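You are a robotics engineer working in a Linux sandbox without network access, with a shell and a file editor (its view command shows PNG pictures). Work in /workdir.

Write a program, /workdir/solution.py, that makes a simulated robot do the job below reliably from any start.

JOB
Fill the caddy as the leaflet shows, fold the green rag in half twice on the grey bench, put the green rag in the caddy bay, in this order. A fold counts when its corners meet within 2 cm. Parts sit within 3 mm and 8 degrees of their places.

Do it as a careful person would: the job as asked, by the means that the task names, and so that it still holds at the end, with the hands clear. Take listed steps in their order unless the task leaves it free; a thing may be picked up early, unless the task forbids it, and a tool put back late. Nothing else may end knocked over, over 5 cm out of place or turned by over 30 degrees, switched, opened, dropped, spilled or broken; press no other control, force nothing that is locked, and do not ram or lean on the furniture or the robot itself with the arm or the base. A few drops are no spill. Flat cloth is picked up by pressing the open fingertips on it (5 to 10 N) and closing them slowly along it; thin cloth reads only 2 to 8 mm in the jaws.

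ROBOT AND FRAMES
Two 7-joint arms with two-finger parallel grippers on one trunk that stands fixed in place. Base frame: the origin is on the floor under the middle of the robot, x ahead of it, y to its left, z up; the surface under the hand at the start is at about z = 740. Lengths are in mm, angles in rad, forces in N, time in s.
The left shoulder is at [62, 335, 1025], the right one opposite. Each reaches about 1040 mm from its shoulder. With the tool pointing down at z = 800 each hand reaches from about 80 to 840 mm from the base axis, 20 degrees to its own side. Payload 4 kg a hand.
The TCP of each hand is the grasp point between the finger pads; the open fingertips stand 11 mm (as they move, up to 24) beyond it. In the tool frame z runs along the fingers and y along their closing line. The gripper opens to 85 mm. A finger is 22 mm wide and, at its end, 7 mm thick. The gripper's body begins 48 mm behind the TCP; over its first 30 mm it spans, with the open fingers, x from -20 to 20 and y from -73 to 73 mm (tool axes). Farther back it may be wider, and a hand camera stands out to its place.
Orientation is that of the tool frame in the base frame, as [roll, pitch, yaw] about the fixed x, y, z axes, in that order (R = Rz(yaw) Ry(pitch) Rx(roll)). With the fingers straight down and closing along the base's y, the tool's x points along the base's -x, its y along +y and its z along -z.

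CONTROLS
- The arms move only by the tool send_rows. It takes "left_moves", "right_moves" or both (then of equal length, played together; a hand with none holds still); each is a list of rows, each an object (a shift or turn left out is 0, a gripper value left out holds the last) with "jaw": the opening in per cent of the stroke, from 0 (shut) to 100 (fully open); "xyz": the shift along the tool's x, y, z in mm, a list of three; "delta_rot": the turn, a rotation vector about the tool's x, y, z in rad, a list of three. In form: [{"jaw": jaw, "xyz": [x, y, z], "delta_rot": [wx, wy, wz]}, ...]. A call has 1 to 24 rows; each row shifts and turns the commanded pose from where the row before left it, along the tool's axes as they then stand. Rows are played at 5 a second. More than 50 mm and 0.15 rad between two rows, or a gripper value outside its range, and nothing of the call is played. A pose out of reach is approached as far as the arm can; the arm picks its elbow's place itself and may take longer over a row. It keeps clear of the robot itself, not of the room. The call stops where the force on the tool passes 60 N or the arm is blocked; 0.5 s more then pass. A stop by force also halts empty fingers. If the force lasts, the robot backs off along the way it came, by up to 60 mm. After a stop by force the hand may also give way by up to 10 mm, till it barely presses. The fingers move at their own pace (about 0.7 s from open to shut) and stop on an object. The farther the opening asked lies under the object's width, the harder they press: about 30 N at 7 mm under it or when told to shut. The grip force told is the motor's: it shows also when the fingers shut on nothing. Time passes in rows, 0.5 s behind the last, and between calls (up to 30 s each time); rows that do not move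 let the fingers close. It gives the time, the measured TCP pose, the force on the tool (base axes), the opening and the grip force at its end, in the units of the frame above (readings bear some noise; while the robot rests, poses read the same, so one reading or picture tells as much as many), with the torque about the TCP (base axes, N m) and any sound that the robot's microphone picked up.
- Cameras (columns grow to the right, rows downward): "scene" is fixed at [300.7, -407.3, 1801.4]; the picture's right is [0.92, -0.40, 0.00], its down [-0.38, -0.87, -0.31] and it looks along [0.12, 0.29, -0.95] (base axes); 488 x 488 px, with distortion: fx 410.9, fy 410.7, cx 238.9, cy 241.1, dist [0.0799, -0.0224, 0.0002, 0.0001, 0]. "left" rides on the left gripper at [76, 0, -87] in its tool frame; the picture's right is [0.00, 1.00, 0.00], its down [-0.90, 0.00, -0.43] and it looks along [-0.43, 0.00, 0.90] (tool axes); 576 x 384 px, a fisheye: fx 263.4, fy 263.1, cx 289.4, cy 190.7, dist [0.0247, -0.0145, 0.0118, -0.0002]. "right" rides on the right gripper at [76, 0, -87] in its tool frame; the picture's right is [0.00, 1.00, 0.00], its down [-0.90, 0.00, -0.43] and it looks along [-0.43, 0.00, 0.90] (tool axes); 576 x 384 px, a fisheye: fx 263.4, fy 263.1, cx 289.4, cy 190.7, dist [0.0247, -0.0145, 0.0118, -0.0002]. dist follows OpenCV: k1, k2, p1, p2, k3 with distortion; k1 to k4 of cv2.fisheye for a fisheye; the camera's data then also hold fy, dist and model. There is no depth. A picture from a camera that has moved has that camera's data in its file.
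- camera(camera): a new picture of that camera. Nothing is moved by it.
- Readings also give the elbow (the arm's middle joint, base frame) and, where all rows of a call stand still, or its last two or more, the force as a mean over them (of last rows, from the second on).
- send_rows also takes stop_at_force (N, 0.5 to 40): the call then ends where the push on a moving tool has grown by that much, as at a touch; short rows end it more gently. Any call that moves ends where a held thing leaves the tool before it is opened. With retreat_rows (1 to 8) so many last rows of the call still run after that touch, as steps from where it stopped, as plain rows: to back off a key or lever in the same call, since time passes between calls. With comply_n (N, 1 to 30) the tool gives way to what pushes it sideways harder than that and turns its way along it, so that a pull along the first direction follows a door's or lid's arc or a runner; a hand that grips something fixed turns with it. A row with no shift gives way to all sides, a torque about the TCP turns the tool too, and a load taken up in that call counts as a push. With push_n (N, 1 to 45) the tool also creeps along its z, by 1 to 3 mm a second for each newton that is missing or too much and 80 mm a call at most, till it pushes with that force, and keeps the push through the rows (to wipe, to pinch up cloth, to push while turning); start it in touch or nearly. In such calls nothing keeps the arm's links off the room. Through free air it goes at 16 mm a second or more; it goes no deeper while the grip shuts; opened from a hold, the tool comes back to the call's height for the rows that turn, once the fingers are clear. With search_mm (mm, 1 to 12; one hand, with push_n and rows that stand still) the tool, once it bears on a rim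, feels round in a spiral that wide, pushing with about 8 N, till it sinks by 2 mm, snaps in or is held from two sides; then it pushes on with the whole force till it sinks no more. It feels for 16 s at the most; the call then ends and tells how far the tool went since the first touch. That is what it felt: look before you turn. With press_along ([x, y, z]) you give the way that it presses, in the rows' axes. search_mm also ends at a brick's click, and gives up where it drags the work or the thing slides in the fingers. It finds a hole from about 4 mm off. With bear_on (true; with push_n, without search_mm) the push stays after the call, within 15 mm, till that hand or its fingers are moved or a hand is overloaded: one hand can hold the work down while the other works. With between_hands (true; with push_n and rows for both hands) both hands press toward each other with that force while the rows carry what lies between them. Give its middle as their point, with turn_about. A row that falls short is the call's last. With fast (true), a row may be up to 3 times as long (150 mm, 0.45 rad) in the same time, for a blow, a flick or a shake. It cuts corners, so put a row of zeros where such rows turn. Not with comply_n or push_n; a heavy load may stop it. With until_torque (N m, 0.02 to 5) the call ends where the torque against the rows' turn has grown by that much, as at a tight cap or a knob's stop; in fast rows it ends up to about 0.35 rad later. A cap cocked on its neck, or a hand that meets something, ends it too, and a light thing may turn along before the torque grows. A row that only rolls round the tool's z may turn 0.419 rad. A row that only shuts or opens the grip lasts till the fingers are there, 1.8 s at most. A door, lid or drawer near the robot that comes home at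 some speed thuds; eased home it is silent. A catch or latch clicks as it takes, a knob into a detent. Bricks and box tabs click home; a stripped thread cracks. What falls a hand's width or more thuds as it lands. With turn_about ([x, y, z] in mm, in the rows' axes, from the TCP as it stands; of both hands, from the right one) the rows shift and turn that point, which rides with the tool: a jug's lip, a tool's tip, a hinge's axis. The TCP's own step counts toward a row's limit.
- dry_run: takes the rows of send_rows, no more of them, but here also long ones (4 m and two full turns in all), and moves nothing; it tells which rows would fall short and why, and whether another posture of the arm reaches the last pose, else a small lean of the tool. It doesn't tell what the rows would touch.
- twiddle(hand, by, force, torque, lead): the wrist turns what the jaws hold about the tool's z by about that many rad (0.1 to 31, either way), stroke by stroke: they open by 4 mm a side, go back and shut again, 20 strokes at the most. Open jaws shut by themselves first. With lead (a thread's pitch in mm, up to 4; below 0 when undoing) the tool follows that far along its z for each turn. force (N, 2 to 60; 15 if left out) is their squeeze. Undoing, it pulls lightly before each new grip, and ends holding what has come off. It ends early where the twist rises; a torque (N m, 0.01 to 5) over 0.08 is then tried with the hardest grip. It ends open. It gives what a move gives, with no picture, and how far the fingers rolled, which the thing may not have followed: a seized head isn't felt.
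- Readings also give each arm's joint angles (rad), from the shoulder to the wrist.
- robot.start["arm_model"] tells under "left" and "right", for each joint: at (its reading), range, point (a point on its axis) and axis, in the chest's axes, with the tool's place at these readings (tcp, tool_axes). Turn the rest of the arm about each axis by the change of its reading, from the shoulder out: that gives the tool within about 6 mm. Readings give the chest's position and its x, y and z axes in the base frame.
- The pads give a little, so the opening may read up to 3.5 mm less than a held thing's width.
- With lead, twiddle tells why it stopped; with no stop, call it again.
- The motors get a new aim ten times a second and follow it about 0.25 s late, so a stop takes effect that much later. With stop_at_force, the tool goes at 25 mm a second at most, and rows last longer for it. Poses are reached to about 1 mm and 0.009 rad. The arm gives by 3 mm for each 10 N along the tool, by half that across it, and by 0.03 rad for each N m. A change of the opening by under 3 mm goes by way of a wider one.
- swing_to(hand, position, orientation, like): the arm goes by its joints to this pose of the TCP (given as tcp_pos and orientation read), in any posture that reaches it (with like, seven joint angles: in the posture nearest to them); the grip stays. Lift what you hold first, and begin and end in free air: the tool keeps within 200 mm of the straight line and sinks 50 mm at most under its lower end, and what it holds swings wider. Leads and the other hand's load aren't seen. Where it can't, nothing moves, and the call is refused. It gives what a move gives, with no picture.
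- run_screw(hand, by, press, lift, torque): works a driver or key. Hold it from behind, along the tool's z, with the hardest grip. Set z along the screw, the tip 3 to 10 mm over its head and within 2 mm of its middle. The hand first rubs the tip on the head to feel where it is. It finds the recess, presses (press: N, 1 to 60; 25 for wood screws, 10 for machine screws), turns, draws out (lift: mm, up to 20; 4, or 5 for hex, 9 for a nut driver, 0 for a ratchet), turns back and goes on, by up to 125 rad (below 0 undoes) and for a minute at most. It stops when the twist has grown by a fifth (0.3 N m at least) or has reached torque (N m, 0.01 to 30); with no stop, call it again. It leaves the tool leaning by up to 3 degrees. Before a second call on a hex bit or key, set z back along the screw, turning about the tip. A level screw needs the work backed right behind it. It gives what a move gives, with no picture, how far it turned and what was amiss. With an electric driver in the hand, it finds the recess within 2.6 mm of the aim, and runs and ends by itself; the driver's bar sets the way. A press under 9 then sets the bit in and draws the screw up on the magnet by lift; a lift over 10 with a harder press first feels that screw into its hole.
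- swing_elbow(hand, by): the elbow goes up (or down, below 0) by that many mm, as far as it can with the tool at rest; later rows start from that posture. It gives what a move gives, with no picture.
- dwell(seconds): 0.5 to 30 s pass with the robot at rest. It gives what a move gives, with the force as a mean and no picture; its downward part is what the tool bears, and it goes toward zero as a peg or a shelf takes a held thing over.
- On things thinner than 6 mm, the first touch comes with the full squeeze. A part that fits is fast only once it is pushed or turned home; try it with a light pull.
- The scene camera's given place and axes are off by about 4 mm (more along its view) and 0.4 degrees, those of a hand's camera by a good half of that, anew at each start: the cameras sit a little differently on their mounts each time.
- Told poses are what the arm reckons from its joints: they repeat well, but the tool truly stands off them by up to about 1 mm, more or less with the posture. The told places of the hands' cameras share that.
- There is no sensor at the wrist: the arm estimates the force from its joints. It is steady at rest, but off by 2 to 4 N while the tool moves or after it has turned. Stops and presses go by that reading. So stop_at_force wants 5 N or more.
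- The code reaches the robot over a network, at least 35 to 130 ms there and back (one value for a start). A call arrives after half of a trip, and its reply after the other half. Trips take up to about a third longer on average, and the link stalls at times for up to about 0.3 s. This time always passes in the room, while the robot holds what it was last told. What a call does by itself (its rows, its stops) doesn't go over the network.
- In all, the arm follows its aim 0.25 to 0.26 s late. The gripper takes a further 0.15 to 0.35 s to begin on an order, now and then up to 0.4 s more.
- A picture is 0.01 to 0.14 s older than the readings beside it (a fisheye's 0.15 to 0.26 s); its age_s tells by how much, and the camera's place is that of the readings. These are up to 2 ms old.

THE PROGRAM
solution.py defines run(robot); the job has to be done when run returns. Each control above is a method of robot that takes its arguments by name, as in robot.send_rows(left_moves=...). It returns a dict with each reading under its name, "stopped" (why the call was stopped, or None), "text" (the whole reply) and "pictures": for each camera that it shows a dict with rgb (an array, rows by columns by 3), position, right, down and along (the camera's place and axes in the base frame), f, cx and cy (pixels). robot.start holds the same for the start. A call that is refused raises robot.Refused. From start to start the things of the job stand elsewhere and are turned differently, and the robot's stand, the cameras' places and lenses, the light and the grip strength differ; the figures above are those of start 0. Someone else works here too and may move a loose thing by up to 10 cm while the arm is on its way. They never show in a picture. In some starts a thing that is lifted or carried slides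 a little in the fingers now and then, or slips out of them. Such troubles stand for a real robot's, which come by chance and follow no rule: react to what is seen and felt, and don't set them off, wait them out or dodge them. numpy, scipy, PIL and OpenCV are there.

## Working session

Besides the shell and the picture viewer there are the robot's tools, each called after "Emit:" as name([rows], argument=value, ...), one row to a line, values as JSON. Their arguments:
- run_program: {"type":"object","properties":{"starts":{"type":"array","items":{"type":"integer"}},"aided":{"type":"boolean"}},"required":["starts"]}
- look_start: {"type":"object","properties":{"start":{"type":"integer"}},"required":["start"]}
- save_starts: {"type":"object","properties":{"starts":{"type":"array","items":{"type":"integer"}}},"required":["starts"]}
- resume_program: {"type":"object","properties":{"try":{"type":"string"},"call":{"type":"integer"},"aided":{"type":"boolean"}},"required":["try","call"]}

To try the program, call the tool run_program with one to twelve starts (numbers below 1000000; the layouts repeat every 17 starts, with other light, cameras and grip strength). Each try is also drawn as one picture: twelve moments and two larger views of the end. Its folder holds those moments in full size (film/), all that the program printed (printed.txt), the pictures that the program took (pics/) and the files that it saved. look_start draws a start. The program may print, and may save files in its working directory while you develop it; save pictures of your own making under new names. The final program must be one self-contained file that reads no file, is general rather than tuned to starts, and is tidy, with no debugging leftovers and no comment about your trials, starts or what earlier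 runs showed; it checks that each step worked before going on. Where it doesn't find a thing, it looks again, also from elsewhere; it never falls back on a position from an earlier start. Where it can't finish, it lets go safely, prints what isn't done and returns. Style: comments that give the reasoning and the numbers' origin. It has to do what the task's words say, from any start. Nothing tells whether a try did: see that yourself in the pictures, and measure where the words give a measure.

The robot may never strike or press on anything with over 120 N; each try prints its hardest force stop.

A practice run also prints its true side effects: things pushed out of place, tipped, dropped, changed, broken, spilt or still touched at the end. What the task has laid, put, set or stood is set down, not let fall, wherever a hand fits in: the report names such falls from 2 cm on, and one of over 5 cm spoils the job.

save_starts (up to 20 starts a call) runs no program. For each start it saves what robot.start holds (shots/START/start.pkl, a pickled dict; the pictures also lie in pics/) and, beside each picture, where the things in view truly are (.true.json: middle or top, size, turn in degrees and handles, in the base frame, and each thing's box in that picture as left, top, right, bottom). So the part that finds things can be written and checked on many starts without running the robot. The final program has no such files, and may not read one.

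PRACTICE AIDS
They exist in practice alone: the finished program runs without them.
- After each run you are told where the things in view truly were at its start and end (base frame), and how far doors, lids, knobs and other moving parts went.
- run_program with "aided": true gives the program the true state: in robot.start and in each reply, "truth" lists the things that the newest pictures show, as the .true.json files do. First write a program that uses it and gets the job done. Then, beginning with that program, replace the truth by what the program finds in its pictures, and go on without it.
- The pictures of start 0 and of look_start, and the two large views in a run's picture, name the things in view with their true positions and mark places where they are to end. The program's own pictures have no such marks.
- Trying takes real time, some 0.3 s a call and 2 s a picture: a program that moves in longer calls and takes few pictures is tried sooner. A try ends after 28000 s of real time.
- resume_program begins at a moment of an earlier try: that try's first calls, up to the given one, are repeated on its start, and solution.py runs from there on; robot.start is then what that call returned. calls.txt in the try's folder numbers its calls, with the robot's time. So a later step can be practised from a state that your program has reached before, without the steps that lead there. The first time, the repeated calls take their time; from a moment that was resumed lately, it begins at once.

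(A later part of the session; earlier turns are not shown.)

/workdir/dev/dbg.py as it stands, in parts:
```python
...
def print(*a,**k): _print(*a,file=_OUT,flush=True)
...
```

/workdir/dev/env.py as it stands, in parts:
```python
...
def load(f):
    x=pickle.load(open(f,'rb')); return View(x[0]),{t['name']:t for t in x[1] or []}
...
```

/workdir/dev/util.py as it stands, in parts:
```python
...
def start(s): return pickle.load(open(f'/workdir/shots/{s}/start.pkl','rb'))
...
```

View /workdir/tmp/a.png

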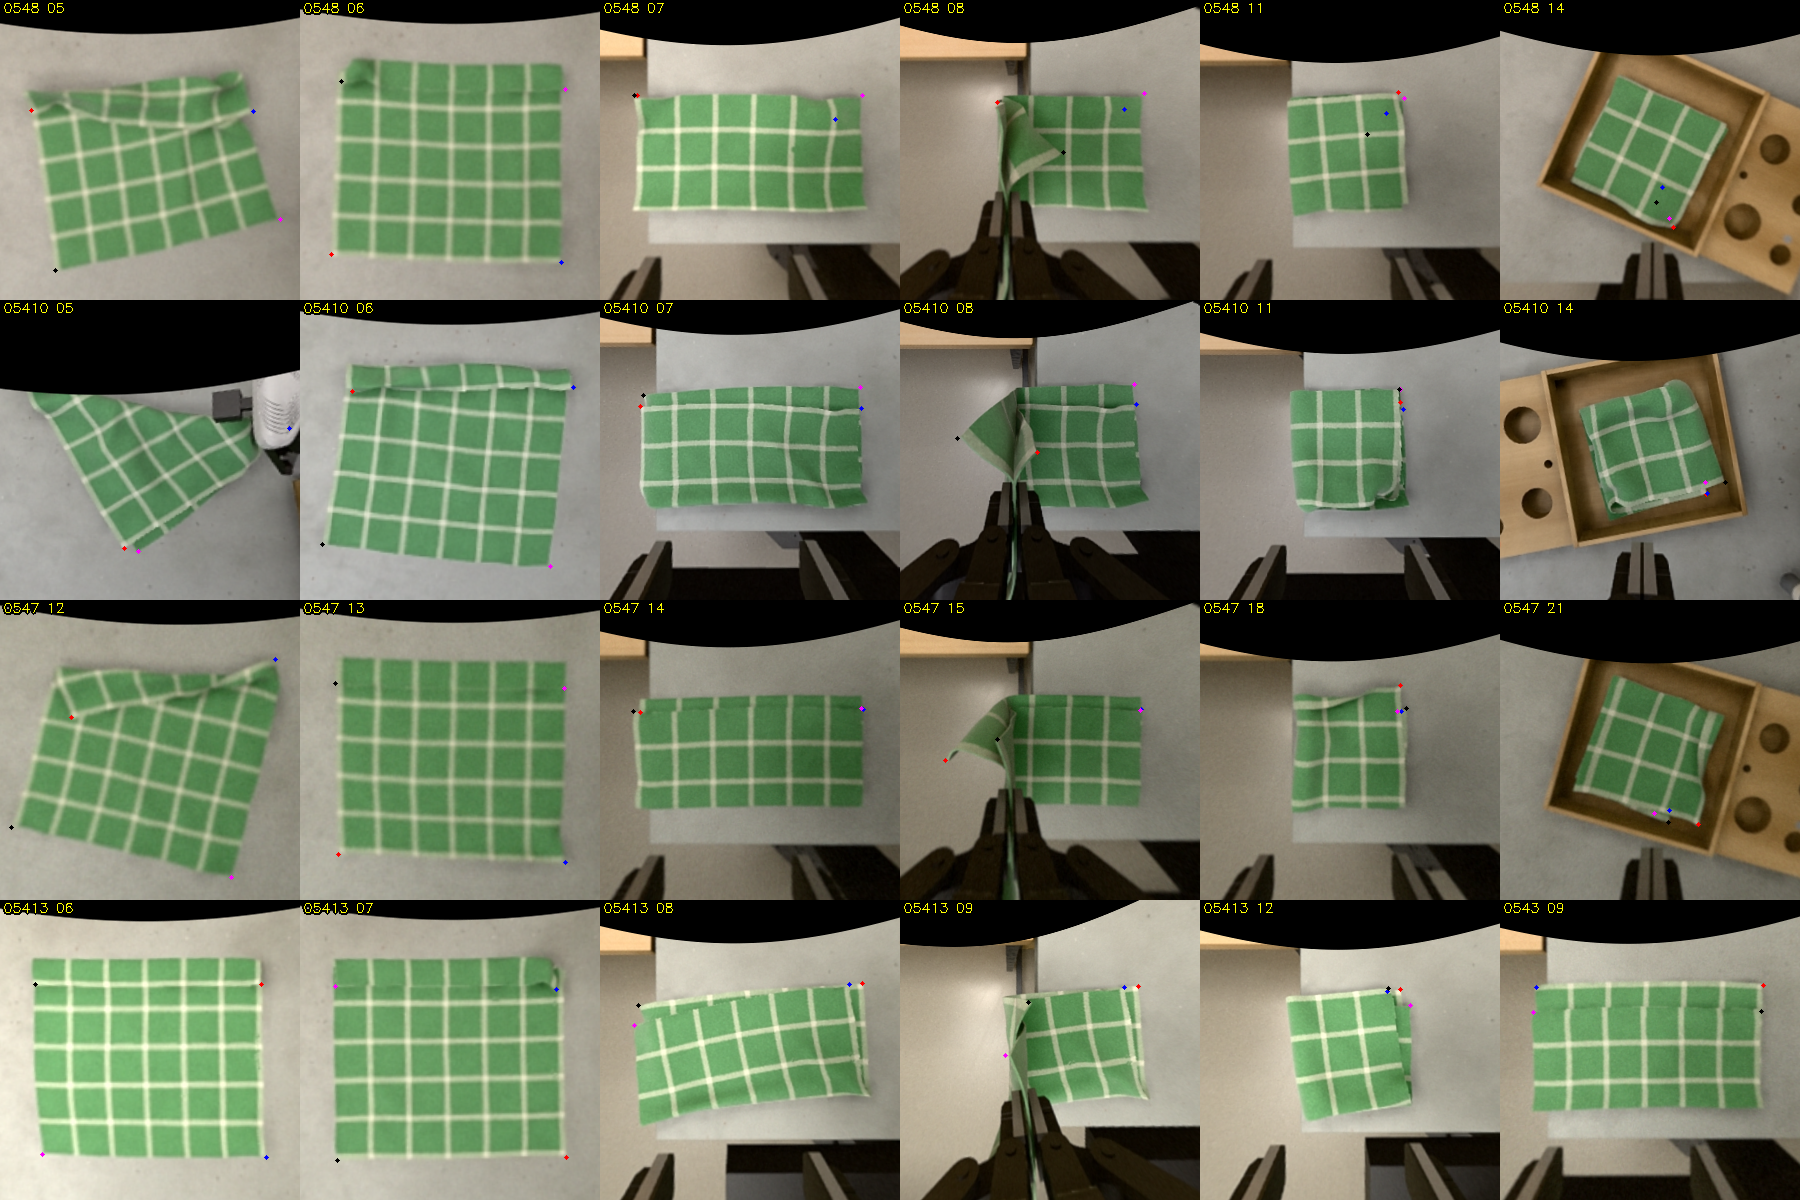

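```bash
cd /workdir; cat tmp/geo.py; sed -n '/def abreast/,/def lay_out/p' dev/p50_rag.py; python3 - <<'E'
import pickle
s=pickle.load(open('/workdir/runs/054_start0/start.pkl','rb')); print([k for k in s])
E
```

```text
import sys,os; sys.path.insert(0,'/workdir/dev')
import fake, numpy as np, glob
os.chdir('/workdir/tmp/fk'); ns={}
exec(compile(open('/workdir/solution.py').read(),'/workdir/solution.py','exec'),ns)
g=globals(); g.update({k:v for k,v in ns.items() if k not in('print',)})
ns['Sheet']=lambda *a: None
for k in map(int,sys.argv[1].split(',')):
    rb=fake.FakeRobot(ns,k,glob.glob('/workdir/runs/051_start10/v008*')); rig=Rig(rb); site=true_site(rig,k); w=RagWork(rig,site); L,R=rig.hands; out=[]
    for h in rig.hands: site.go_home(h)
    def step(name,f):
        try: r=f(); out.append(name+('' if r is None or r is True else f'={r}'))
        except Trouble as e: out.append(f'{name}!!{str(e)[-28:]}'); site.retreat()
    step('see',lambda: w.see(w.near+155,w.mid,510))
    fw=w.draw_out([[(L,np.array([w.near+150,w.mid,740]),heading(0.5))]]); first,way=fw; w.let_go(L)
    step('look',lambda: w.look_down(L,*(first+170*way)[:2],480))
    step('draw',lambda: bool(w.draw_out([[(L,first+52*way,-way)]])))
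    step('lookR',lambda: w.look_down(R,*(first+130*way)[:2],380,0.6))
    step('R',lambda: w.take([[(R,first+105*way+45*np.cross(way,UP),way)]]))
    step('tri',lambda: w.lay_out()); w.let_go(R)
    step('lookR',lambda: w.look_down(R,w.near+110,R.tip[1]+50,340,0.6))
    for dy in (60,143,220):
        tip=L.tip*[1,1,0]+[-225,-dy,740]; edge=unit((L.tip-tip)*[1,1,0]); place=tip+22*edge+30*np.cross(edge,UP); ok=''
        for lean in (0,.3):
            for t in (0,.4,-.4):
                try: h=w.holds([(R,place,heading(angle_of(edge)+t),toward(edge,lean))]); w.approach(h); ok+='1'
                except Blocked: ok+='0'
        out.append(ok)
    tip=L.tip*[1,1,0]+[-225,-143,740]; edge=unit((L.tip-tip)*[1,1,0]); place=tip+22*edge+30*np.cross(edge,UP)
    step('apex',lambda: w.take([(R,place,heading(angle_of(edge)+t),toward(edge,lean))] for lean in (0,.3) for t in (0,.4,-.4)))
    step('lay',lambda: w.lay_out()); w.let_go(L,R); w.see(w.near+155,w.mid,510)
    step('mid',lambda: w.take(w.across(np.array([w.near+160,w.mid+128,740]),np.array([w.near+160,w.mid-128,740]))))
    step('f1',lambda: w.fold_once()); step('half',lambda: w.see(site.front+140,w.high-100,300,room=600))
    x=max(site.front+60,275)-24+148-62
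    step('over',lambda: w.take_overhang(np.array([x,w.high+25,740]),LEFT))
    gl=w.rolled(np.array([x,w.high+36,850]),LEFT,0,L.side); out.append(f'lean {gl.R[0,2]:.2f}')
    print(k,*out,flush=True)
    def abreast(self, span, *places, left_at=None):
        """Both hands, `span` apart across the robot, through (x, height, speed).

        From where they stand they wheel round their middle, so the span is kept.
        """
        left, right = self.left, self.right
        y = max(self.mid, self.low + 50 + span / 2) if left_at is None else left_at - span / 2
        stops = [(np.array([x, y, BENCH + z]), np.pi / 2, speed) for x, z, speed in places]
        middle, angle = (left.tip + right.tip) / 2, angle_of(left.tip - right.tip)
        for t in np.linspace(1, 0, int(abs(angle - np.pi / 2) / 0.4) + 2)[1:-1]:
            stops.insert(0, (middle + t * (stops[-len(places)][0] - middle),
                             angle + t * (np.pi / 2 - angle), places[0][2]))
        self.rig.go({hand: [hand.tip_at(p + way * span / 2 * heading(side), side, speed,
                                        tilt=toward(-way * heading(side), self.apart(span)))
                            for p, side, speed in stops]
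                     for hand, way in ((left, 1), (right, -1))}, touching=self.GROUND)

    def lay_out(self, hang=245.0, end=None, way=1, left_at=None):
['stopped', 'text', 'clock', 'left_tcp_pos', 'left_orientation', 'left_force', 'left_ft_torque', 'left_gripper_width', 'left_finger_force', 'left_joint angles', 'left_elbow', 'right_tcp_pos', 'right_orientation', 'right_force', 'right_ft_torque', 'right_gripper_width', 'right_finger_force', 'right_joint angles', 'right_elbow', 'chest position', 'chest axes', 'truth', 'arm_model']
```

View /workdir/runs/054_start13/film.png

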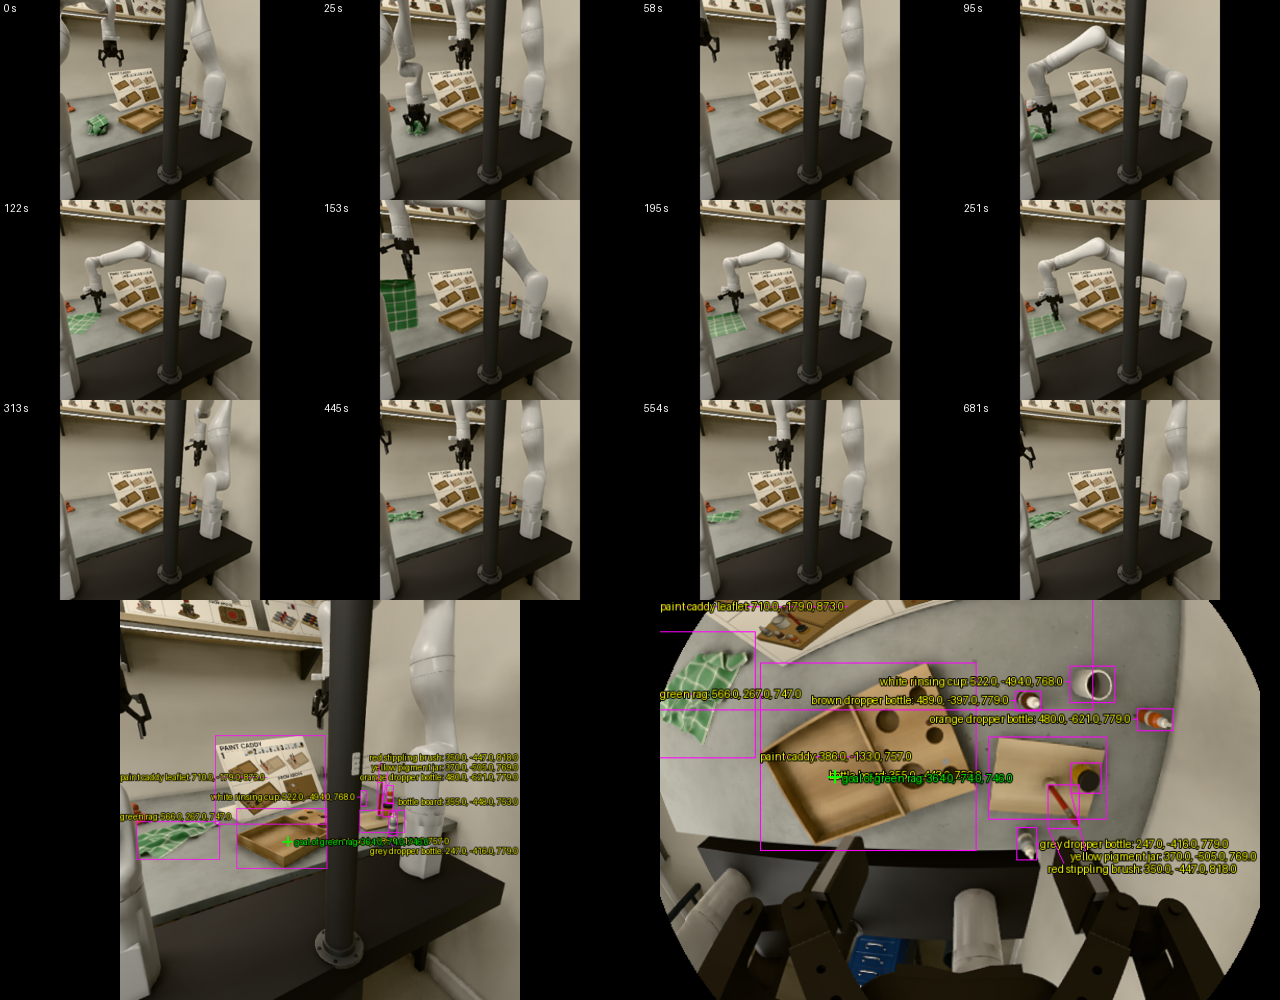

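```bash
cd /workdir/dev; wc -l *.py; cat p50_rag.py
```

```text
     1 arm.py
    15 data.py
    46 dbg.py
    21 dbg_parts.py
    40 dbg_rag.py
     4 ed.py
    10 env.py
    36 fake.py
    28 layouts.py
    13 lg.py
    16 mont.py
   199 p10_geom.py
   359 p20_motion.py
   239 p30_sight.py
   188 p35_things.py
   208 p38_site.py
   330 p40_parts.py
   714 p50_rag.py
   178 r2.py
    46 replay.py
    19 state.py
    14 sum.py
    30 t_drag.py
    14 t_fold2.py
    33 t_guard.py
     6 t_parts.py
    21 t_rag.py
    20 t_scoop.py
    11 t_site.py
    10 t_stow.py
    27 t_survey.py
    22 tops.py
    26 util.py
     1 var.py
  2945 total


# ---------------------------------------------------------- seeing the rag

# The rag's print: six cells a side, each a green field and then a pale line, so
# that one of any two opposite edges ends in a pale hem.
RAG, CELL, LINE = 297.0, 49.5, 7.0


def tints(view):
    """Log ratios green/red and green/blue, zero on grey things, and log brightness."""
    rgb = cv2.GaussianBlur(view.rgb.astype(np.float32), (0, 0), 0.7) + 6
    red, green, blue = np.moveaxis(np.log(rgb), 2, 0)
    a, b = green - red, green - blue
    grey = (np.abs(a) < 0.22) & (np.abs(b) < 0.25) & (rgb[..., 1] > 60)
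    return a - np.median(a[grey]), b - np.median(b[grey]), green


class Corner:
    """One of the rag's own corners, with its edges ahead and back along the outline."""

    def __init__(self, p, ahead, back):
        self.p, self.ahead, self.back = p, ahead, back


class Sheet:
    """The rag as one picture shows it, mapped onto the surface under it."""

    def __init__(self, view, z=BENCH + 2):
        self.view, self.z = view, z
        self.rgb = view.rgb.astype(np.float32)
        self.green = np.minimum(*tints(view)[:2])
        origin = np.array([100.0, -600.0, z])
        x, y = np.meshgrid(np.arange(900.0), np.arange(1400.0), indexing="ij")
        green = self.read(self.green, origin + np.dstack([x, y, 0 * x]))
        core = cv2.erode((green > 0.14).astype(np.uint8), np.ones((9, 9))) > 0
        if core.sum() < 800:
            raise Trouble("the rag is not in view")
        self.level = float(np.median(green[core]))
        mask = cv2.morphologyEx((green > 0.45 * self.level).astype(np.uint8), cv2.MORPH_OPEN,
                                np.ones((3, 3)))
        mask = cv2.morphologyEx(mask, cv2.MORPH_CLOSE,  # bridges the pale lines
                                cv2.getStructuringElement(cv2.MORPH_ELLIPSE, (21, 21)))
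        line = max(cv2.findContours(mask, cv2.RETR_EXTERNAL, cv2.CHAIN_APPROX_NONE)[0],
                   key=cv2.contourArea)
        self.area = cv2.contourArea(line)
        self.origin, self.mask = origin, cv2.drawContours(0 * mask, [line], 0, 1, -1)
        rows, columns = np.nonzero(self.mask[::2, ::2])
        self.points = origin + 2.0 * np.column_stack([rows, columns, 0 * rows])
        self.middle = self.points.mean(0)
        ring = ndimage.gaussian_filter1d(line[:, 0, ::-1].astype(float), 1.5, axis=0, mode="wrap")
        if cv2.contourArea(ring.astype(np.float32), True) < 0:
            ring = ring[::-1]
        ring = np.vstack([ring, ring[:1]])
        run = np.append(0, np.cumsum(np.linalg.norm(np.diff(ring, axis=0), axis=1)))
        at = np.arange(0, run[-1], 2.0)  # anticlockwise, a point every 2 mm
        self.outline = origin + np.column_stack([np.interp(at, run, ring[:, 0]),
                                                 np.interp(at, run, ring[:, 1]), 0 * at])

    def read(self, image, points):
        return sample(image, self.view.project(points))

    def profile(self, image, p, u, steps, half_width):
        """Values at p + steps * u, as the median over a band across u."""
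        across = np.arange(-half_width, half_width + 1, 2.0)[:, None, None] * np.cross(UP, u)
        return np.median(self.read(image, p + np.asarray(steps)[:, None] * u + across), axis=0)

    def along(self, i):
        return self.outline[np.asarray(i) % len(self.outline)]

    def end(self, u):
        """The farthest point along u, and the way into the cloth from there."""
        p = self.outline[np.argmax(self.outline @ u)]
        near = self.points[np.linalg.norm(self.points - p, axis=1) < 55]
        return p, unit(near.mean(0) - p)

    def corners(self):
        """Square bends of the outline where the print starts as it does at an edge."""
        def edge(i, j):
            points = self.along(np.arange(i, j, np.sign(j - i)))
            _, spread, axes = np.linalg.svd(points - points.mean(0), full_matrices=False)
            way = axes[0] * np.sign(axes[0] @ (points[-1] - points[0]))
            return points.mean(0), way, spread[1] / np.sqrt(len(points))

        def cell(p, u, v):
            g = self.profile(self.green, p + 22 * u, v, np.arange(64.0), 15)
            return (min(g[6:35].min(), g[55:].max()) - g[39:52].min()) / max(np.median(g[6:35]), 0.05)

        i = np.arange(len(self.outline))
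        a, b = self.along(i + 12) - self.outline, self.along(i - 12) - self.outline
        inner = np.arctan2(np.cross(a, b)[:, 2], (a * b).sum(1)) % (2 * np.pi)
        found = []
        for k in i[(inner == ndimage.minimum_filter1d(inner, 15, mode="wrap")) & (inner < 2.1)]:
            (p, u, bent_u), (q, v, bent_v) = edge(k + 3, k + 26), edge(k - 3, k - 26)
            if abs(u @ v) > 0.35 or max(bent_u, bent_v) > 2.2:
                continue
            p = p + u * np.linalg.solve(np.column_stack([u, -v])[:2], (q - p)[:2])[0]
            if min(cell(p, u, v), cell(p, v, u)) > 0.35 and norm(p - self.outline[k]) < 9:
                found.append(Corner(p, u, v))
        return found

    def covers(self, points):
        return sample(self.mask, (np.asarray(points) - self.origin)[..., 1::-1]) > 0

    def runs(self):
        """Stretches of the outline that follow a thread, as (first, last) index.

        There the pale lines meet the outline squarely and a cell apart.
        """
        count = len(self.outline)
        i = np.arange(count)
        tangent = self.along(i + 8) - self.along(i - 8)
        tangent /= np.linalg.norm(tangent, axis=1)[:, None]
        depth = np.arange(5, 34, 4.0)[:, None]
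        bands = np.array([self.read(self.green, self.outline[:, None] + depth * way[:, None])
                          for way in np.cross(UP, tangent) + np.multiply.outer([0, -0.17, 0.17], tangent)])
        pale, field = bands.max(2).min(0), np.median(bands[0], axis=1)
        beside = np.minimum(np.roll(field, 7), np.roll(field, -7))
        lines = i[(pale == ndimage.minimum_filter1d(pale, 21, mode="wrap")) & (pale < 0.72 * beside)
                  & (beside > 0.6 * self.level)]

        def linked(a, b):
            chord = self.along(b) - self.along(a)
            return (abs(norm(chord) - CELL) < 9 and (b - a) % count < 32
                    and min(unit(chord) @ tangent[a], unit(chord) @ tangent[b]) > 0.95)

        def reach(a, step):
            beyond = self.along(a + step * np.arange(26)) - self.along(a)
            straight = np.abs(np.cross(beyond, tangent[a % count])[:, 2]) < 4 + np.arange(26) / 8
            return a + step * (np.argmin(np.append(straight, False)) - 1)

        links = {a: b for a, b in zip(lines, np.roll(lines, -1)) if linked(a, b)}
        found = []
        for first in set(links) - set(links.values()):
            last = first
            while last in links:
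                last = links[last]
            found.append((reach(first, -1), reach(first + (last - first) % count, 1)))
        return found

    def inset(self, i, step, ridge):
        """The first place from outline point i on where a pinch has both fingers on the cloth."""
        inward = np.cross(UP, ridge)
        fingers = np.array([way * 26 * inward + x * ridge for way in (-1, 1) for x in (-8, 8)])
        for k in range(9, 40):
            p = self.along(i + step * k) + 32 * inward
            if self.covers(p + fingers).all():
                return p
        return None

    def pale_line(self, p, u, within=9):
        """The middle of the pale line that crosses the way u near p, or None."""
        steps = np.arange(-within - 6, within + 6.1, 0.5)
        g = ndimage.gaussian_filter1d(self.profile(self.green, p, u, steps, 14), 3)
        k = int(np.argmin(g))
        if abs(steps[k]) > within or g[k] > 0.72 * min(g[:k].max(), g[k:].max()):
            return None
        return p + steps[k] * u

    def border(self, p, u, half_width=14):
        """Where the green ends on the way u from p, a point within 40 mm of that edge."""
        steps = np.arange(-40, 40, 0.5)
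        g = self.profile(self.green, p, u, steps, half_width)
        green = np.nonzero(g > 0.62 * self.level)[0]
        if not len(green):
            raise Trouble("the rag's edge is not where its outline is")
        return p + steps[green.max()] * u

    def near_corner(self, guess, out, n):
        """The green's corner near a guess, where an end facing `out` meets the edge facing -n."""
        p, q = self.border(guess + 35 * n, out, 24), self.border(guess - 35 * out, -n, 24)
        return p + n * ((q - p) @ n)

    def colours(self):
        """The print's pale and its green."""
        rgb = self.read(self.rgb, self.points)
        return np.array([np.median(rgb[rgb[:, 0] >= np.percentile(rgb[:, 0], 90)], axis=0),
                         np.median(rgb, axis=0)])

    def rim(self, p, u):
        """Where the cloth ends on the way u from p: a pale hem may lie outside the green."""
        border, steps = self.border(p, u, 12), np.arange(0, 20, 0.5)
        rgb = self.profile(self.rgb, border, u, steps, 12)
        ground = rgb[-8:].mean(0)
        cloth = np.linalg.lstsq((self.colours - ground).T, (rgb - ground).T, rcond=None)[0].sum(0)
        return border + steps[np.argmax(cloth < 0.5)] * u

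    def hemmed(self, a, b):
        """Whether the edge that runs anticlockwise from a to b ends in a pale hem."""
        out = np.cross(unit(b - a), UP)
        widths = [(self.rim(p, out) - self.border(p, out, 12)) @ out for p in np.linspace(a, b, 14)[2:-2]]
        return np.percentile(widths, 60) > 0.6 * LINE

    def breadth(self, p, u):
        """How broad the folded cloth is along u through p, a point midway."""
        return float((self.rim(p + RAG / 4 * u, u) - self.rim(p - RAG / 4 * u, -u)) @ u)

    def rectangle(self):
        """Middle, long axis, the two side lengths and the share of it that is green."""
        middle, size, angle = cv2.minAreaRect(self.outline[:, :2].astype(np.float32))
        axis = heading(np.radians(angle) + (np.pi / 2 if size[1] > size[0] else 0))
        return at_height(middle, self.z), axis, max(size), min(size), self.area / np.prod(size)

    def midline(self, first, last):
        """Ends of the middle line that runs beside a stretch of the outline.

        None unless that is a whole free edge and the cloth is flat to well beyond
        the line: full width, square corners and the printed lines at their pitch.
        """
        if last - first < 125:
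            return None
        edge = self.along(np.arange(first + 8, last - 7))
        e = unit(edge[-20:].mean(0) - edge[:20].mean(0))
        n = np.cross(UP, e)
        local = (self.points - edge.mean(0)) @ np.column_stack([e, n])
        low, high = np.percentile(local[(local[:, 1] > 20) & (local[:, 1] < 200), 0], [0.5, 99.5])
        covered = ((local > [low, 0]) & (local < [high, 220])).all(1).sum() * 4 / ((high - low) * 220)
        if abs(high - low - (RAG - LINE)) > 13 or covered < 0.93:
            return None
        a, b = (edge.mean(0) + x * e for x in (low, high))
        hem = self.hemmed(a, b)
        ends = []
        for corner, out in ((a, -e), (b, e)):
            cut = ((self.near_corner(corner, out, n) - self.outline) @ unit(out - n)).min()
            p = self.border(corner - 27 * out, -n) - LINE / 2 * n
            # Neither a corner that is tucked under nor a deep far flap would drop open.
            if cut > 5 or not self.covers([p + 235 * n]).all():
                return None
            for _ in range(3):
                p = self.pale_line(p + CELL * n, n, 6)
                if p is None:
                    return None
            # The middle is one border of the third line: the one away from the hem.
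            ends.append(self.rim(p + 20 * n, out) - n * (20 + (LINE if hem else -LINE) / 2))
        return ends if abs(norm(ends[1] - ends[0]) - RAG) < 16 else None


# -------------------------------------------------------- handling the rag

class Hold:
    """A pinch at a point: the fingertips slide and raise a pleat along `ridge`."""

    WIDTH = 48.0

    def __init__(self, hand, p, ridge, tilt=np.zeros(3)):
        self.hand, self.p = hand, p
        side = angle_of(ridge)
        self.side = side + np.pi * (abs(wrap(side - hand.bearing(p))) > 2.5)
        self.leaning = {"along": self.side, "tilt": tilt}

        def place(R):  # a leaning fingertip touches with a corner, 11 mm off its middle
            return p + 4 * UP - R @ [-11 * np.clip(R[2, 0] / 0.15, -1, 1), 0, finger_length(self.WIDTH)]

        self.down = Goal(*hand.least_lean(place, self.side, **self.leaning), speed=60)

    def approach(self, height):
        return [self.hand.tip_at(self.p + height * UP, self.side, jaw=self.WIDTH, tilt=self.leaning["tilt"]),
                self.hand.tip_at(self.p + 30 * UP, self.side, **self.leaning), self.down]


class RagWork:
    """Spreads the rag, folds it twice and lays it in the bay."""

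    PLEAT = 24.0  # half of a pinch's opening stands between the pads
    JUT = 24.0  # so far an end juts over the bench's side to be gripped; more would droop
    INSET = 23.0  # from the cloth's side to the middle of a pad that is wholly on it
    ROUNDS = 20
    # Jaw readings: a layer squeezes to 1.1 mm, and a pleat or a folded edge has two.
    HELD, SINGLE, BUNCH = 1.4, 2.7, 3.4
    GROUND = ("bench", "bay", "next table")

    def __init__(self, rig, site):
        self.rig, self.site = rig, site
        self.left, self.right = rig.hands
        self.rounds = 0  # counts the fresh beginnings, so that each differs from the last
        self.tries = 0  # how often it may yet be hung from its near edge

    # The free part of the bench: left of the caddy, and not too near the left shoulder.
    near = property(lambda self: max(self.site.front + 35, 330))
    low = property(lambda self: self.site.caddy.left)
    high = property(lambda self: self.site.left)
    mid = property(lambda self: min(self.low + 235, (self.low + self.high) / 2 + 5))

    # -- moves

    def look_down(self, hand, x, y, distance, side=0.0, z=BENCH + 2):
        goal = hand.aim(np.array([x, y, BENCH]), distance, side)
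        try:
            hand.go(hand.shifted(UP * max(900 - hand.tip[2], 0), jaw=60), goal)
        except Blocked:
            hand.travel(goal, jaw=60)
        return Sheet(hand.look(), z)

    def make_room(self, room):
        """The right hand waits high up, so far right of the caddy's left end."""
< truncated lines 333-461 >
...       left, right = self.left, self.right
        aloft = [hand for hand in (right, left) if 0.5 < hand.width < 15 and hand.tip[2] > BENCH + 40]
        if len(aloft) == 2:
            with contextlib.suppress(Trouble):
                self.abreast(max(norm(left.tip - right.tip) - 10, 88), (self.near + 230, 20, 150))
                aloft = []
        for hand in self.rig.hands:
            if hand not in aloft[-1:]:
                hand.grip(36)
        for hand in aloft[-1:]:
            with contextlib.suppress(Trouble):
                self.site.retreat(but=hand)
                down = np.array([self.near + 200, self.mid, BENCH + 30])
                hand.travel(hand.tip_at(down + [-120, 0, 300], hand.bearing(down)))
                hand.go(hand.tip_at(down, speed=150))
            hand.grip(36)
        self.site.retreat()

    # -- spreading

    def ends(self, sheet):
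        """Choices for one pinch of the left hand: corners first, then ends, then anywhere."""
        turns = 2.4 * (self.rounds + np.arange(8))  # the golden angle spreads them evenly
        ends = [(c.p, unit(c.ahead + c.back)) for c in sheet.corners()][self.rounds % 3:]
        for p, inward in ends + [sheet.end(heading(angle)) for angle in turns]:
            yield [(self.left, p + 32 * inward, -inward)]
        for p, angle in zip(np.random.default_rng(self.rounds).permutation(sheet.points), np.arange(60)):
            yield [(self.left, p, heading(angle))]

    def draw_out(self, choices):
        """Hang the rag from the left hand and lay it down trailing.

        Gives the place and the way from which it was drawn; the hand still holds.
        """
        left = self.left
        if not self.take(choices):
            raise Trouble("the hand finds no place to take the rag")
        # The rag hangs up to 390 mm long; on a narrow bench it is laid askew.
        side = np.arcsin(np.clip((self.high - self.low - 90) / 400, 0.55, 0.97))
        way, first = heading(side), np.array([self.near + 30, self.low + 45, BENCH])
        over = np.array([self.near + 110, self.mid, 960])
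        if left.tip[1] < self.low + 20:  # it must not be dragged through the caddy
            over[2] = BENCH + 420
            lift = [left.shifted(60 * UP, 100), left.tip_at(at_height(left.tip, over[2]))]
        else:
            lift = [left.shifted(30 * UP + 30 * unit(over - left.tip), 100)]
        left.go(*lift, left.tip_at(over), left.tip_at(first + 70 * way + 405 * UP, side),
                left.tip_at(first + 395 * UP, side, 100), touching=self.GROUND)
        self.rig.wait(0.8)
        left.go(left.tip_at(first + 400 * way + 25 * UP, speed=150))
        return first, way

    def take_apex(self, sheet):
        """Pinch the top layer alone at the corner that trails from the right hand's."""
        left = self.left
        tip, inward = sheet.end(-AHEAD)
        edge = unit((tip - self.right.tip) * [1, 1, 0])
        inward = np.cross(UP, edge) * np.sign(np.cross(UP, edge) @ inward)
        side = min(angle_of(edge) % (2 * np.pi), 2.0)  # the wrist turns no farther
        # A pinch may take the layer beneath as well. It would again at the same pleat.
        for back, deep in ((20, 30), (24, 95), (85, 32)):
            if left.width < 20:
                self.let_go(left, width=Hold.WIDTH)
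            place = tip - back * edge + deep * inward
            if not self.take([(left, place, heading(side - turned), toward(-LEFT, lean))]
                             for turned, lean in ((0, 0), (0.4, 0.2), (0.4, 0.4))):
                return False
            if left.width < self.SINGLE:
                break
        return True

    def open_up(self, sheet):
        """Get two neighbouring corners into the hands and lay the rag down from them.

        Whatever hangs lowest is a corner, and it trails last when the rag is laid
        down. Hung from one place, that gives a first corner; hung taut between
        that place and this corner, it gives one of the corner's neighbours.
        """
        left, right = self.left, self.right
        if sheet.middle[1] < self.low + 60:
            self.make_room(600)
        first, way = self.draw_out(self.ends(sheet))
        if self.rounds == 1 or left.width > self.BUNCH:  # the pinch may have kept folds together
            self.let_go(left)
            sheet = self.see(*(first + 170 * way)[:2], 480)
            first, way = self.draw_out(itertools.chain(self.tail(left, sheet, way, -1), self.ends(sheet)))
        if self.take(self.tail(right, self.look_down(right, *(first + 130 * way)[:2], 380, 0.6), way, 1)):
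            self.lay_out()
            self.let_go(left)
            sheet = self.look_down(left, self.near + 140, right.tip[1] + 200, 480)
            if sheet.area < 0.62 * RAG ** 2 and self.take_apex(sheet):
                self.lay_out()
        self.let_go(*[hand for hand in self.rig.hands if hand.width < 20])

    @staticmethod
    def tail(hand, sheet, way, sense):
        """Choices for a pinch at the end that has trailed."""
        tip, inward = sheet.end(-way)
        for angle in (0, 0.6, -0.6, np.pi):
            yield [(hand, tip + 32 * inward, turn(UP * angle) @ inward * sense)]

    @staticmethod
    def near_runs(sheet):
        """The outline's straight stretches that face the robot, the longest first."""
        for first, last in sorted(sheet.runs(), key=lambda run: run[0] - run[1]):
            e = unit(sheet.along(last) - sheet.along(first))
            if e[1] < -0.6:
                yield first, last, e

    def edge_holds(self, sheet):
        """Choices of pinches at both ends of the near edge."""
        for first, last, e in self.near_runs(sheet):
            a, b = sheet.inset(first, 1, e), sheet.inset(last, -1, e)
            if last - first > 85 and a is not None and b is not None:
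                yield from self.across(a, b)

    def middle_holds(self, sheet):
        """Choices of pinches at both ends of the middle line, if the cloth is flat."""
        for first, last, e in self.near_runs(sheet):
            ends = sheet.midline(first, last)
            if ends:
                # The half that lands first goes round the outside of the bend; it is given that much more.
                shift = SHIFT * np.cross(UP, e)
                yield from self.across(ends[0] + self.INSET * e + shift, ends[1] - self.INSET * e + shift)

    def spread(self):
        """Work the rag flat, till the hands hold its middle line.

        Once it is open, some tries are spent on hanging it from the edge that
        has trailed: each lets the folds along the other edge drop out.
        """
        while self.rounds < self.ROUNDS:
            sheet = self.see(self.near + 155, self.mid, 510)
            if self.take(self.middle_holds(sheet)):
                return
            self.tries -= 1
            if self.tries >= 0 and self.take(self.edge_holds(sheet)):
                self.lay_out()
                self.let_go(self.left, self.right)
            else:
                self.rounds, self.tries = self.rounds + 1, 5
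                self.open_up(sheet)
        raise Trouble("the rag could not be spread")

    # -- folding

    def fold_once(self):
        """Lift the flat cloth by its middle line: the halves hang side by side.

        It is laid down towards the robot, so that the far half, which may still
        have had a flap, comes to lie on top and in view.
        """
        self.tries = 0
        self.lay_out(RAG / 2 - self.PLEAT, max(self.site.front + 60, 275), -1,
                     self.high + self.JUT - self.INSET)
        self.let_go(self.left, self.right, sweep=2 * UP - 40 * AHEAD, width=26)

    def half(self):
        """The once-folded rag: sheet, middle, and the way along the crease."""
        sheet = self.see(self.site.front + 140, self.high - 100, 300, room=600)
        middle, axis, long, short, filled = sheet.rectangle()
        e = axis * np.sign(axis[1])
        if not (RAG - 35 < long < RAG + 10 and RAG / 2 - 16 < short < RAG / 2 + 11 and filled > 0.87):
            raise Trouble(f"the first fold came out {long:.0f} by {short:.0f} mm")
        self.breadths = [sheet.breadth(middle + x * e, np.cross(UP, e)) for x in (-115, 0, 90)]
        return sheet, middle, e

    def take_overhang(self, edge, out, jut):
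        """Grip the cloth that juts over the bench at `edge`, one finger from below.

        On the bench a fingertip rides over the lowest layer; here it gets under all.
        """
        left, side, width = self.left, angle_of(np.cross(out, UP)), 80.0
        origin = at_height(edge + out * (self.high - edge[1]) / out[1], BENCH)

        def goal(y, z, width, speed):  # for the tip of the lower pad
            pad = origin + y * out + z * UP
            pose = left.least_lean(lambda R: pad - R @ [0, -width / 2, finger_length(width)], side,
                                   along=side, tilt=toward(-out, 0.9))
            return Goal(*pose, jaw=width, speed=speed)

        under = max(-0.8 * jut - 18, -48)  # the slanted pad then passes beneath the cloth's edge
        left.go(goal(jut + 22, 170, width, 200), goal(jut + 22, 30, width, 200),
                goal(jut + 22, under, width, 100))
        left.go(goal(7, under, width, 50), goal(5, 2, width, 50),
                *[goal(5, 2, w, 50) for w in np.linspace(width, 0, 11)[1:]], touching=["bench"])
        left.grip(0)
        if left.width < self.HELD:
            raise Trouble("the fingers missed the rag's end")

    def rolled(self, point, way, roll, side, speed=90):
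        """The goal for the left fingertips at a point, with the wrist tipped along a way."""
        return self.left.tip_at(point, side, speed, along=side, tilt=toward(-way, roll))

    def fold_again(self):
        """Carry the half's left end over onto the right one.

        It is first drawn out so far that the new crease comes to jut over the
        bench's side: only there can all four layers be gripped as they lie.
        """
        left = self.left
        sheet, middle, e = self.half()
        n = np.cross(UP, e)  # from the free edges to the crease
        free, taken = (sheet.near_corner(middle + way * RAG / 2 * e - RAG / 4 * n, way * e, n) for way in (-1, 1))
        # The pale hem lies outside the green that was measured, at one end or the other.
        hem = LINE * sheet.hemmed(free + 115 * n, free + 5 * n)
        self.take_overhang(taken + 62 * n, e, RAG - hem - (self.high - (free + 62 * n)[1]) / e[1])
        side, across, length = left.side, (left.tip - taken) @ n, (left.tip - free) @ e + hem
        origin = at_height(left.tip + e * (self.high - left.tip[1]) / e[1], BENCH)

        def at(y, z, roll, speed=90):
            return self.rolled(origin + y * e + z * UP, e, roll, side, speed)

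        left.go(at(15, 35, 0.7), at(100, 95, 0.3), at(60, 108, 0.1), at(self.JUT + 10, 110, 0.0),
                touching=["bench"])
        guess = origin + (self.JUT - RAG / 2) * e - across * n
        free = Sheet(left.look()).near_corner(guess, -e, n)
        origin = at_height(free, BENCH) + across * n + (RAG - length - hem) * e
        left.go(at(88, 98, -0.3), at(38, 62, -0.8), at(6, 36, -0.9), at(-LAST, 19, -0.9), touching=["bench"])
        self.slip_off(left)
        self.stroke(at_height(free, BENCH), unit(-e - n), side)

    def stroke(self, corner, out, side):
        """Pass the shut fingertips just over the stack's corner: that lays a curled tip down."""
        left = self.left
        with contextlib.suppress(Blocked):
            left.go(left.tip_at(corner - 45 * out + 70 * UP, side, jaw=0),
                    *[left.tip_at(corner + x * out + z * UP, side, speed)
                      for x, z, speed in ((-45, 20, 120), (-24, 10, 60), (-2, 9, 60), (-2, 70, 150))],
                    touching=self.GROUND)

    def quarter(self, sheet):
        """Middle and axis of the twice-folded rag.

        Corners that miss each other by 2 cm widen its outline by half of that.
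        """
        middle, axis, long, short, filled = sheet.rectangle()
        breadths = [sheet.breadth(middle + x * np.cross(UP, u), u)
                    for u in (axis, np.cross(UP, axis)) for x in (-CELL, CELL)]
        self.breadths = breadths
        if not (short > RAG / 2 - 14 and long < RAG / 2 + 11 and filled > 0.88 and max(breadths) < RAG / 2 + 8):
            raise Trouble(f"the folded rag measures {max(long, *breadths):.0f} by {short:.0f} mm")
        return middle, axis

    # -- stowing

    def bay_goals(self, hang):
        """The way down behind the bay's wall, over it and across the bay, the rag trailing."""
        caddy = self.site.caddy
        ways = sorted((heading(caddy.yaw + k * np.pi / 2) for k in (1, -1)), key=lambda u: -u @ heading(0.4))
        stops = [(-125, hang + 45), (-125, hang + 12), (-85, hang + 5), (-40, hang - 22), (15, 48),
                 (hang - RAG / 4 - 14, 15)]
        for way in ways:
            with contextlib.suppress(Blocked):
                side = angle_of(way) - np.pi / 2
                goals = [self.rolled(caddy.bay + x * way + z * UP, way, 0.0, side) for x, z in stops]
                if min(self.rig.gap({self.left: self.left.balls(goal.p, goal.R, 32, laden=False)}, ["bay"])[0]
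                       for goal in goals) > 3:
                    return way, goals
        raise Trouble("the hand does not fit into the bay")

    def stow(self):
        """Take the folded rag by its last crease and lay it in the bay."""
        left = self.left
        sheet = self.see(self.site.front + 130, self.high - 50, 280, room=600, z=BENCH + 5)
        middle, axis = self.quarter(sheet)
        out = max((axis, -axis, np.cross(UP, axis), np.cross(axis, UP)), key=lambda u: u[1])
        crease = sheet.border(middle + RAG / 4 * out, out, 40)
        self.take_overhang(crease, out, crease[1] - self.high)
        hang = (left.tip - sheet.border(middle - RAG / 4 * out, -out, 40)) @ out
        left.go(self.rolled(left.tip + 55 * UP, out, 0.6, left.side),
                left.tip_at(left.tip + 170 * UP - 50 * out), left.tip_at(left.tip + 300 * UP - 120 * out),
                touching=["bench"])
        way, goals = self.bay_goals(hang)
        left.load = np.array([(x, 0, Hand.SHUT + hang - 22, 22) for x in range(-60, 61, 30)], float)
        try:
            left.travel(goals[0])
        finally:
            left.load = np.empty((0, 4))
        self.rig.wait(1.0)
        left.go(*goals[1:], touching=["bay"])
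        self.let_go(left, sweep=36 * way + 24 * UP)
        self.stroke(self.site.caddy.bay + RAG / 4 * (np.cross(way, UP) - way), unit(np.cross(way, UP) - way), left.side)

    def check_stowed(self):
        caddy = self.site.caddy
        sheet = Sheet(self.left.view(caddy.bay, 270, (0.0, -0.7, 0.7)), caddy.bay[2] + 5)
        if not caddy.covers(sheet.outline, 4).all():
            raise Trouble("the rag is not all in the bay")
        self.quarter(sheet)
```

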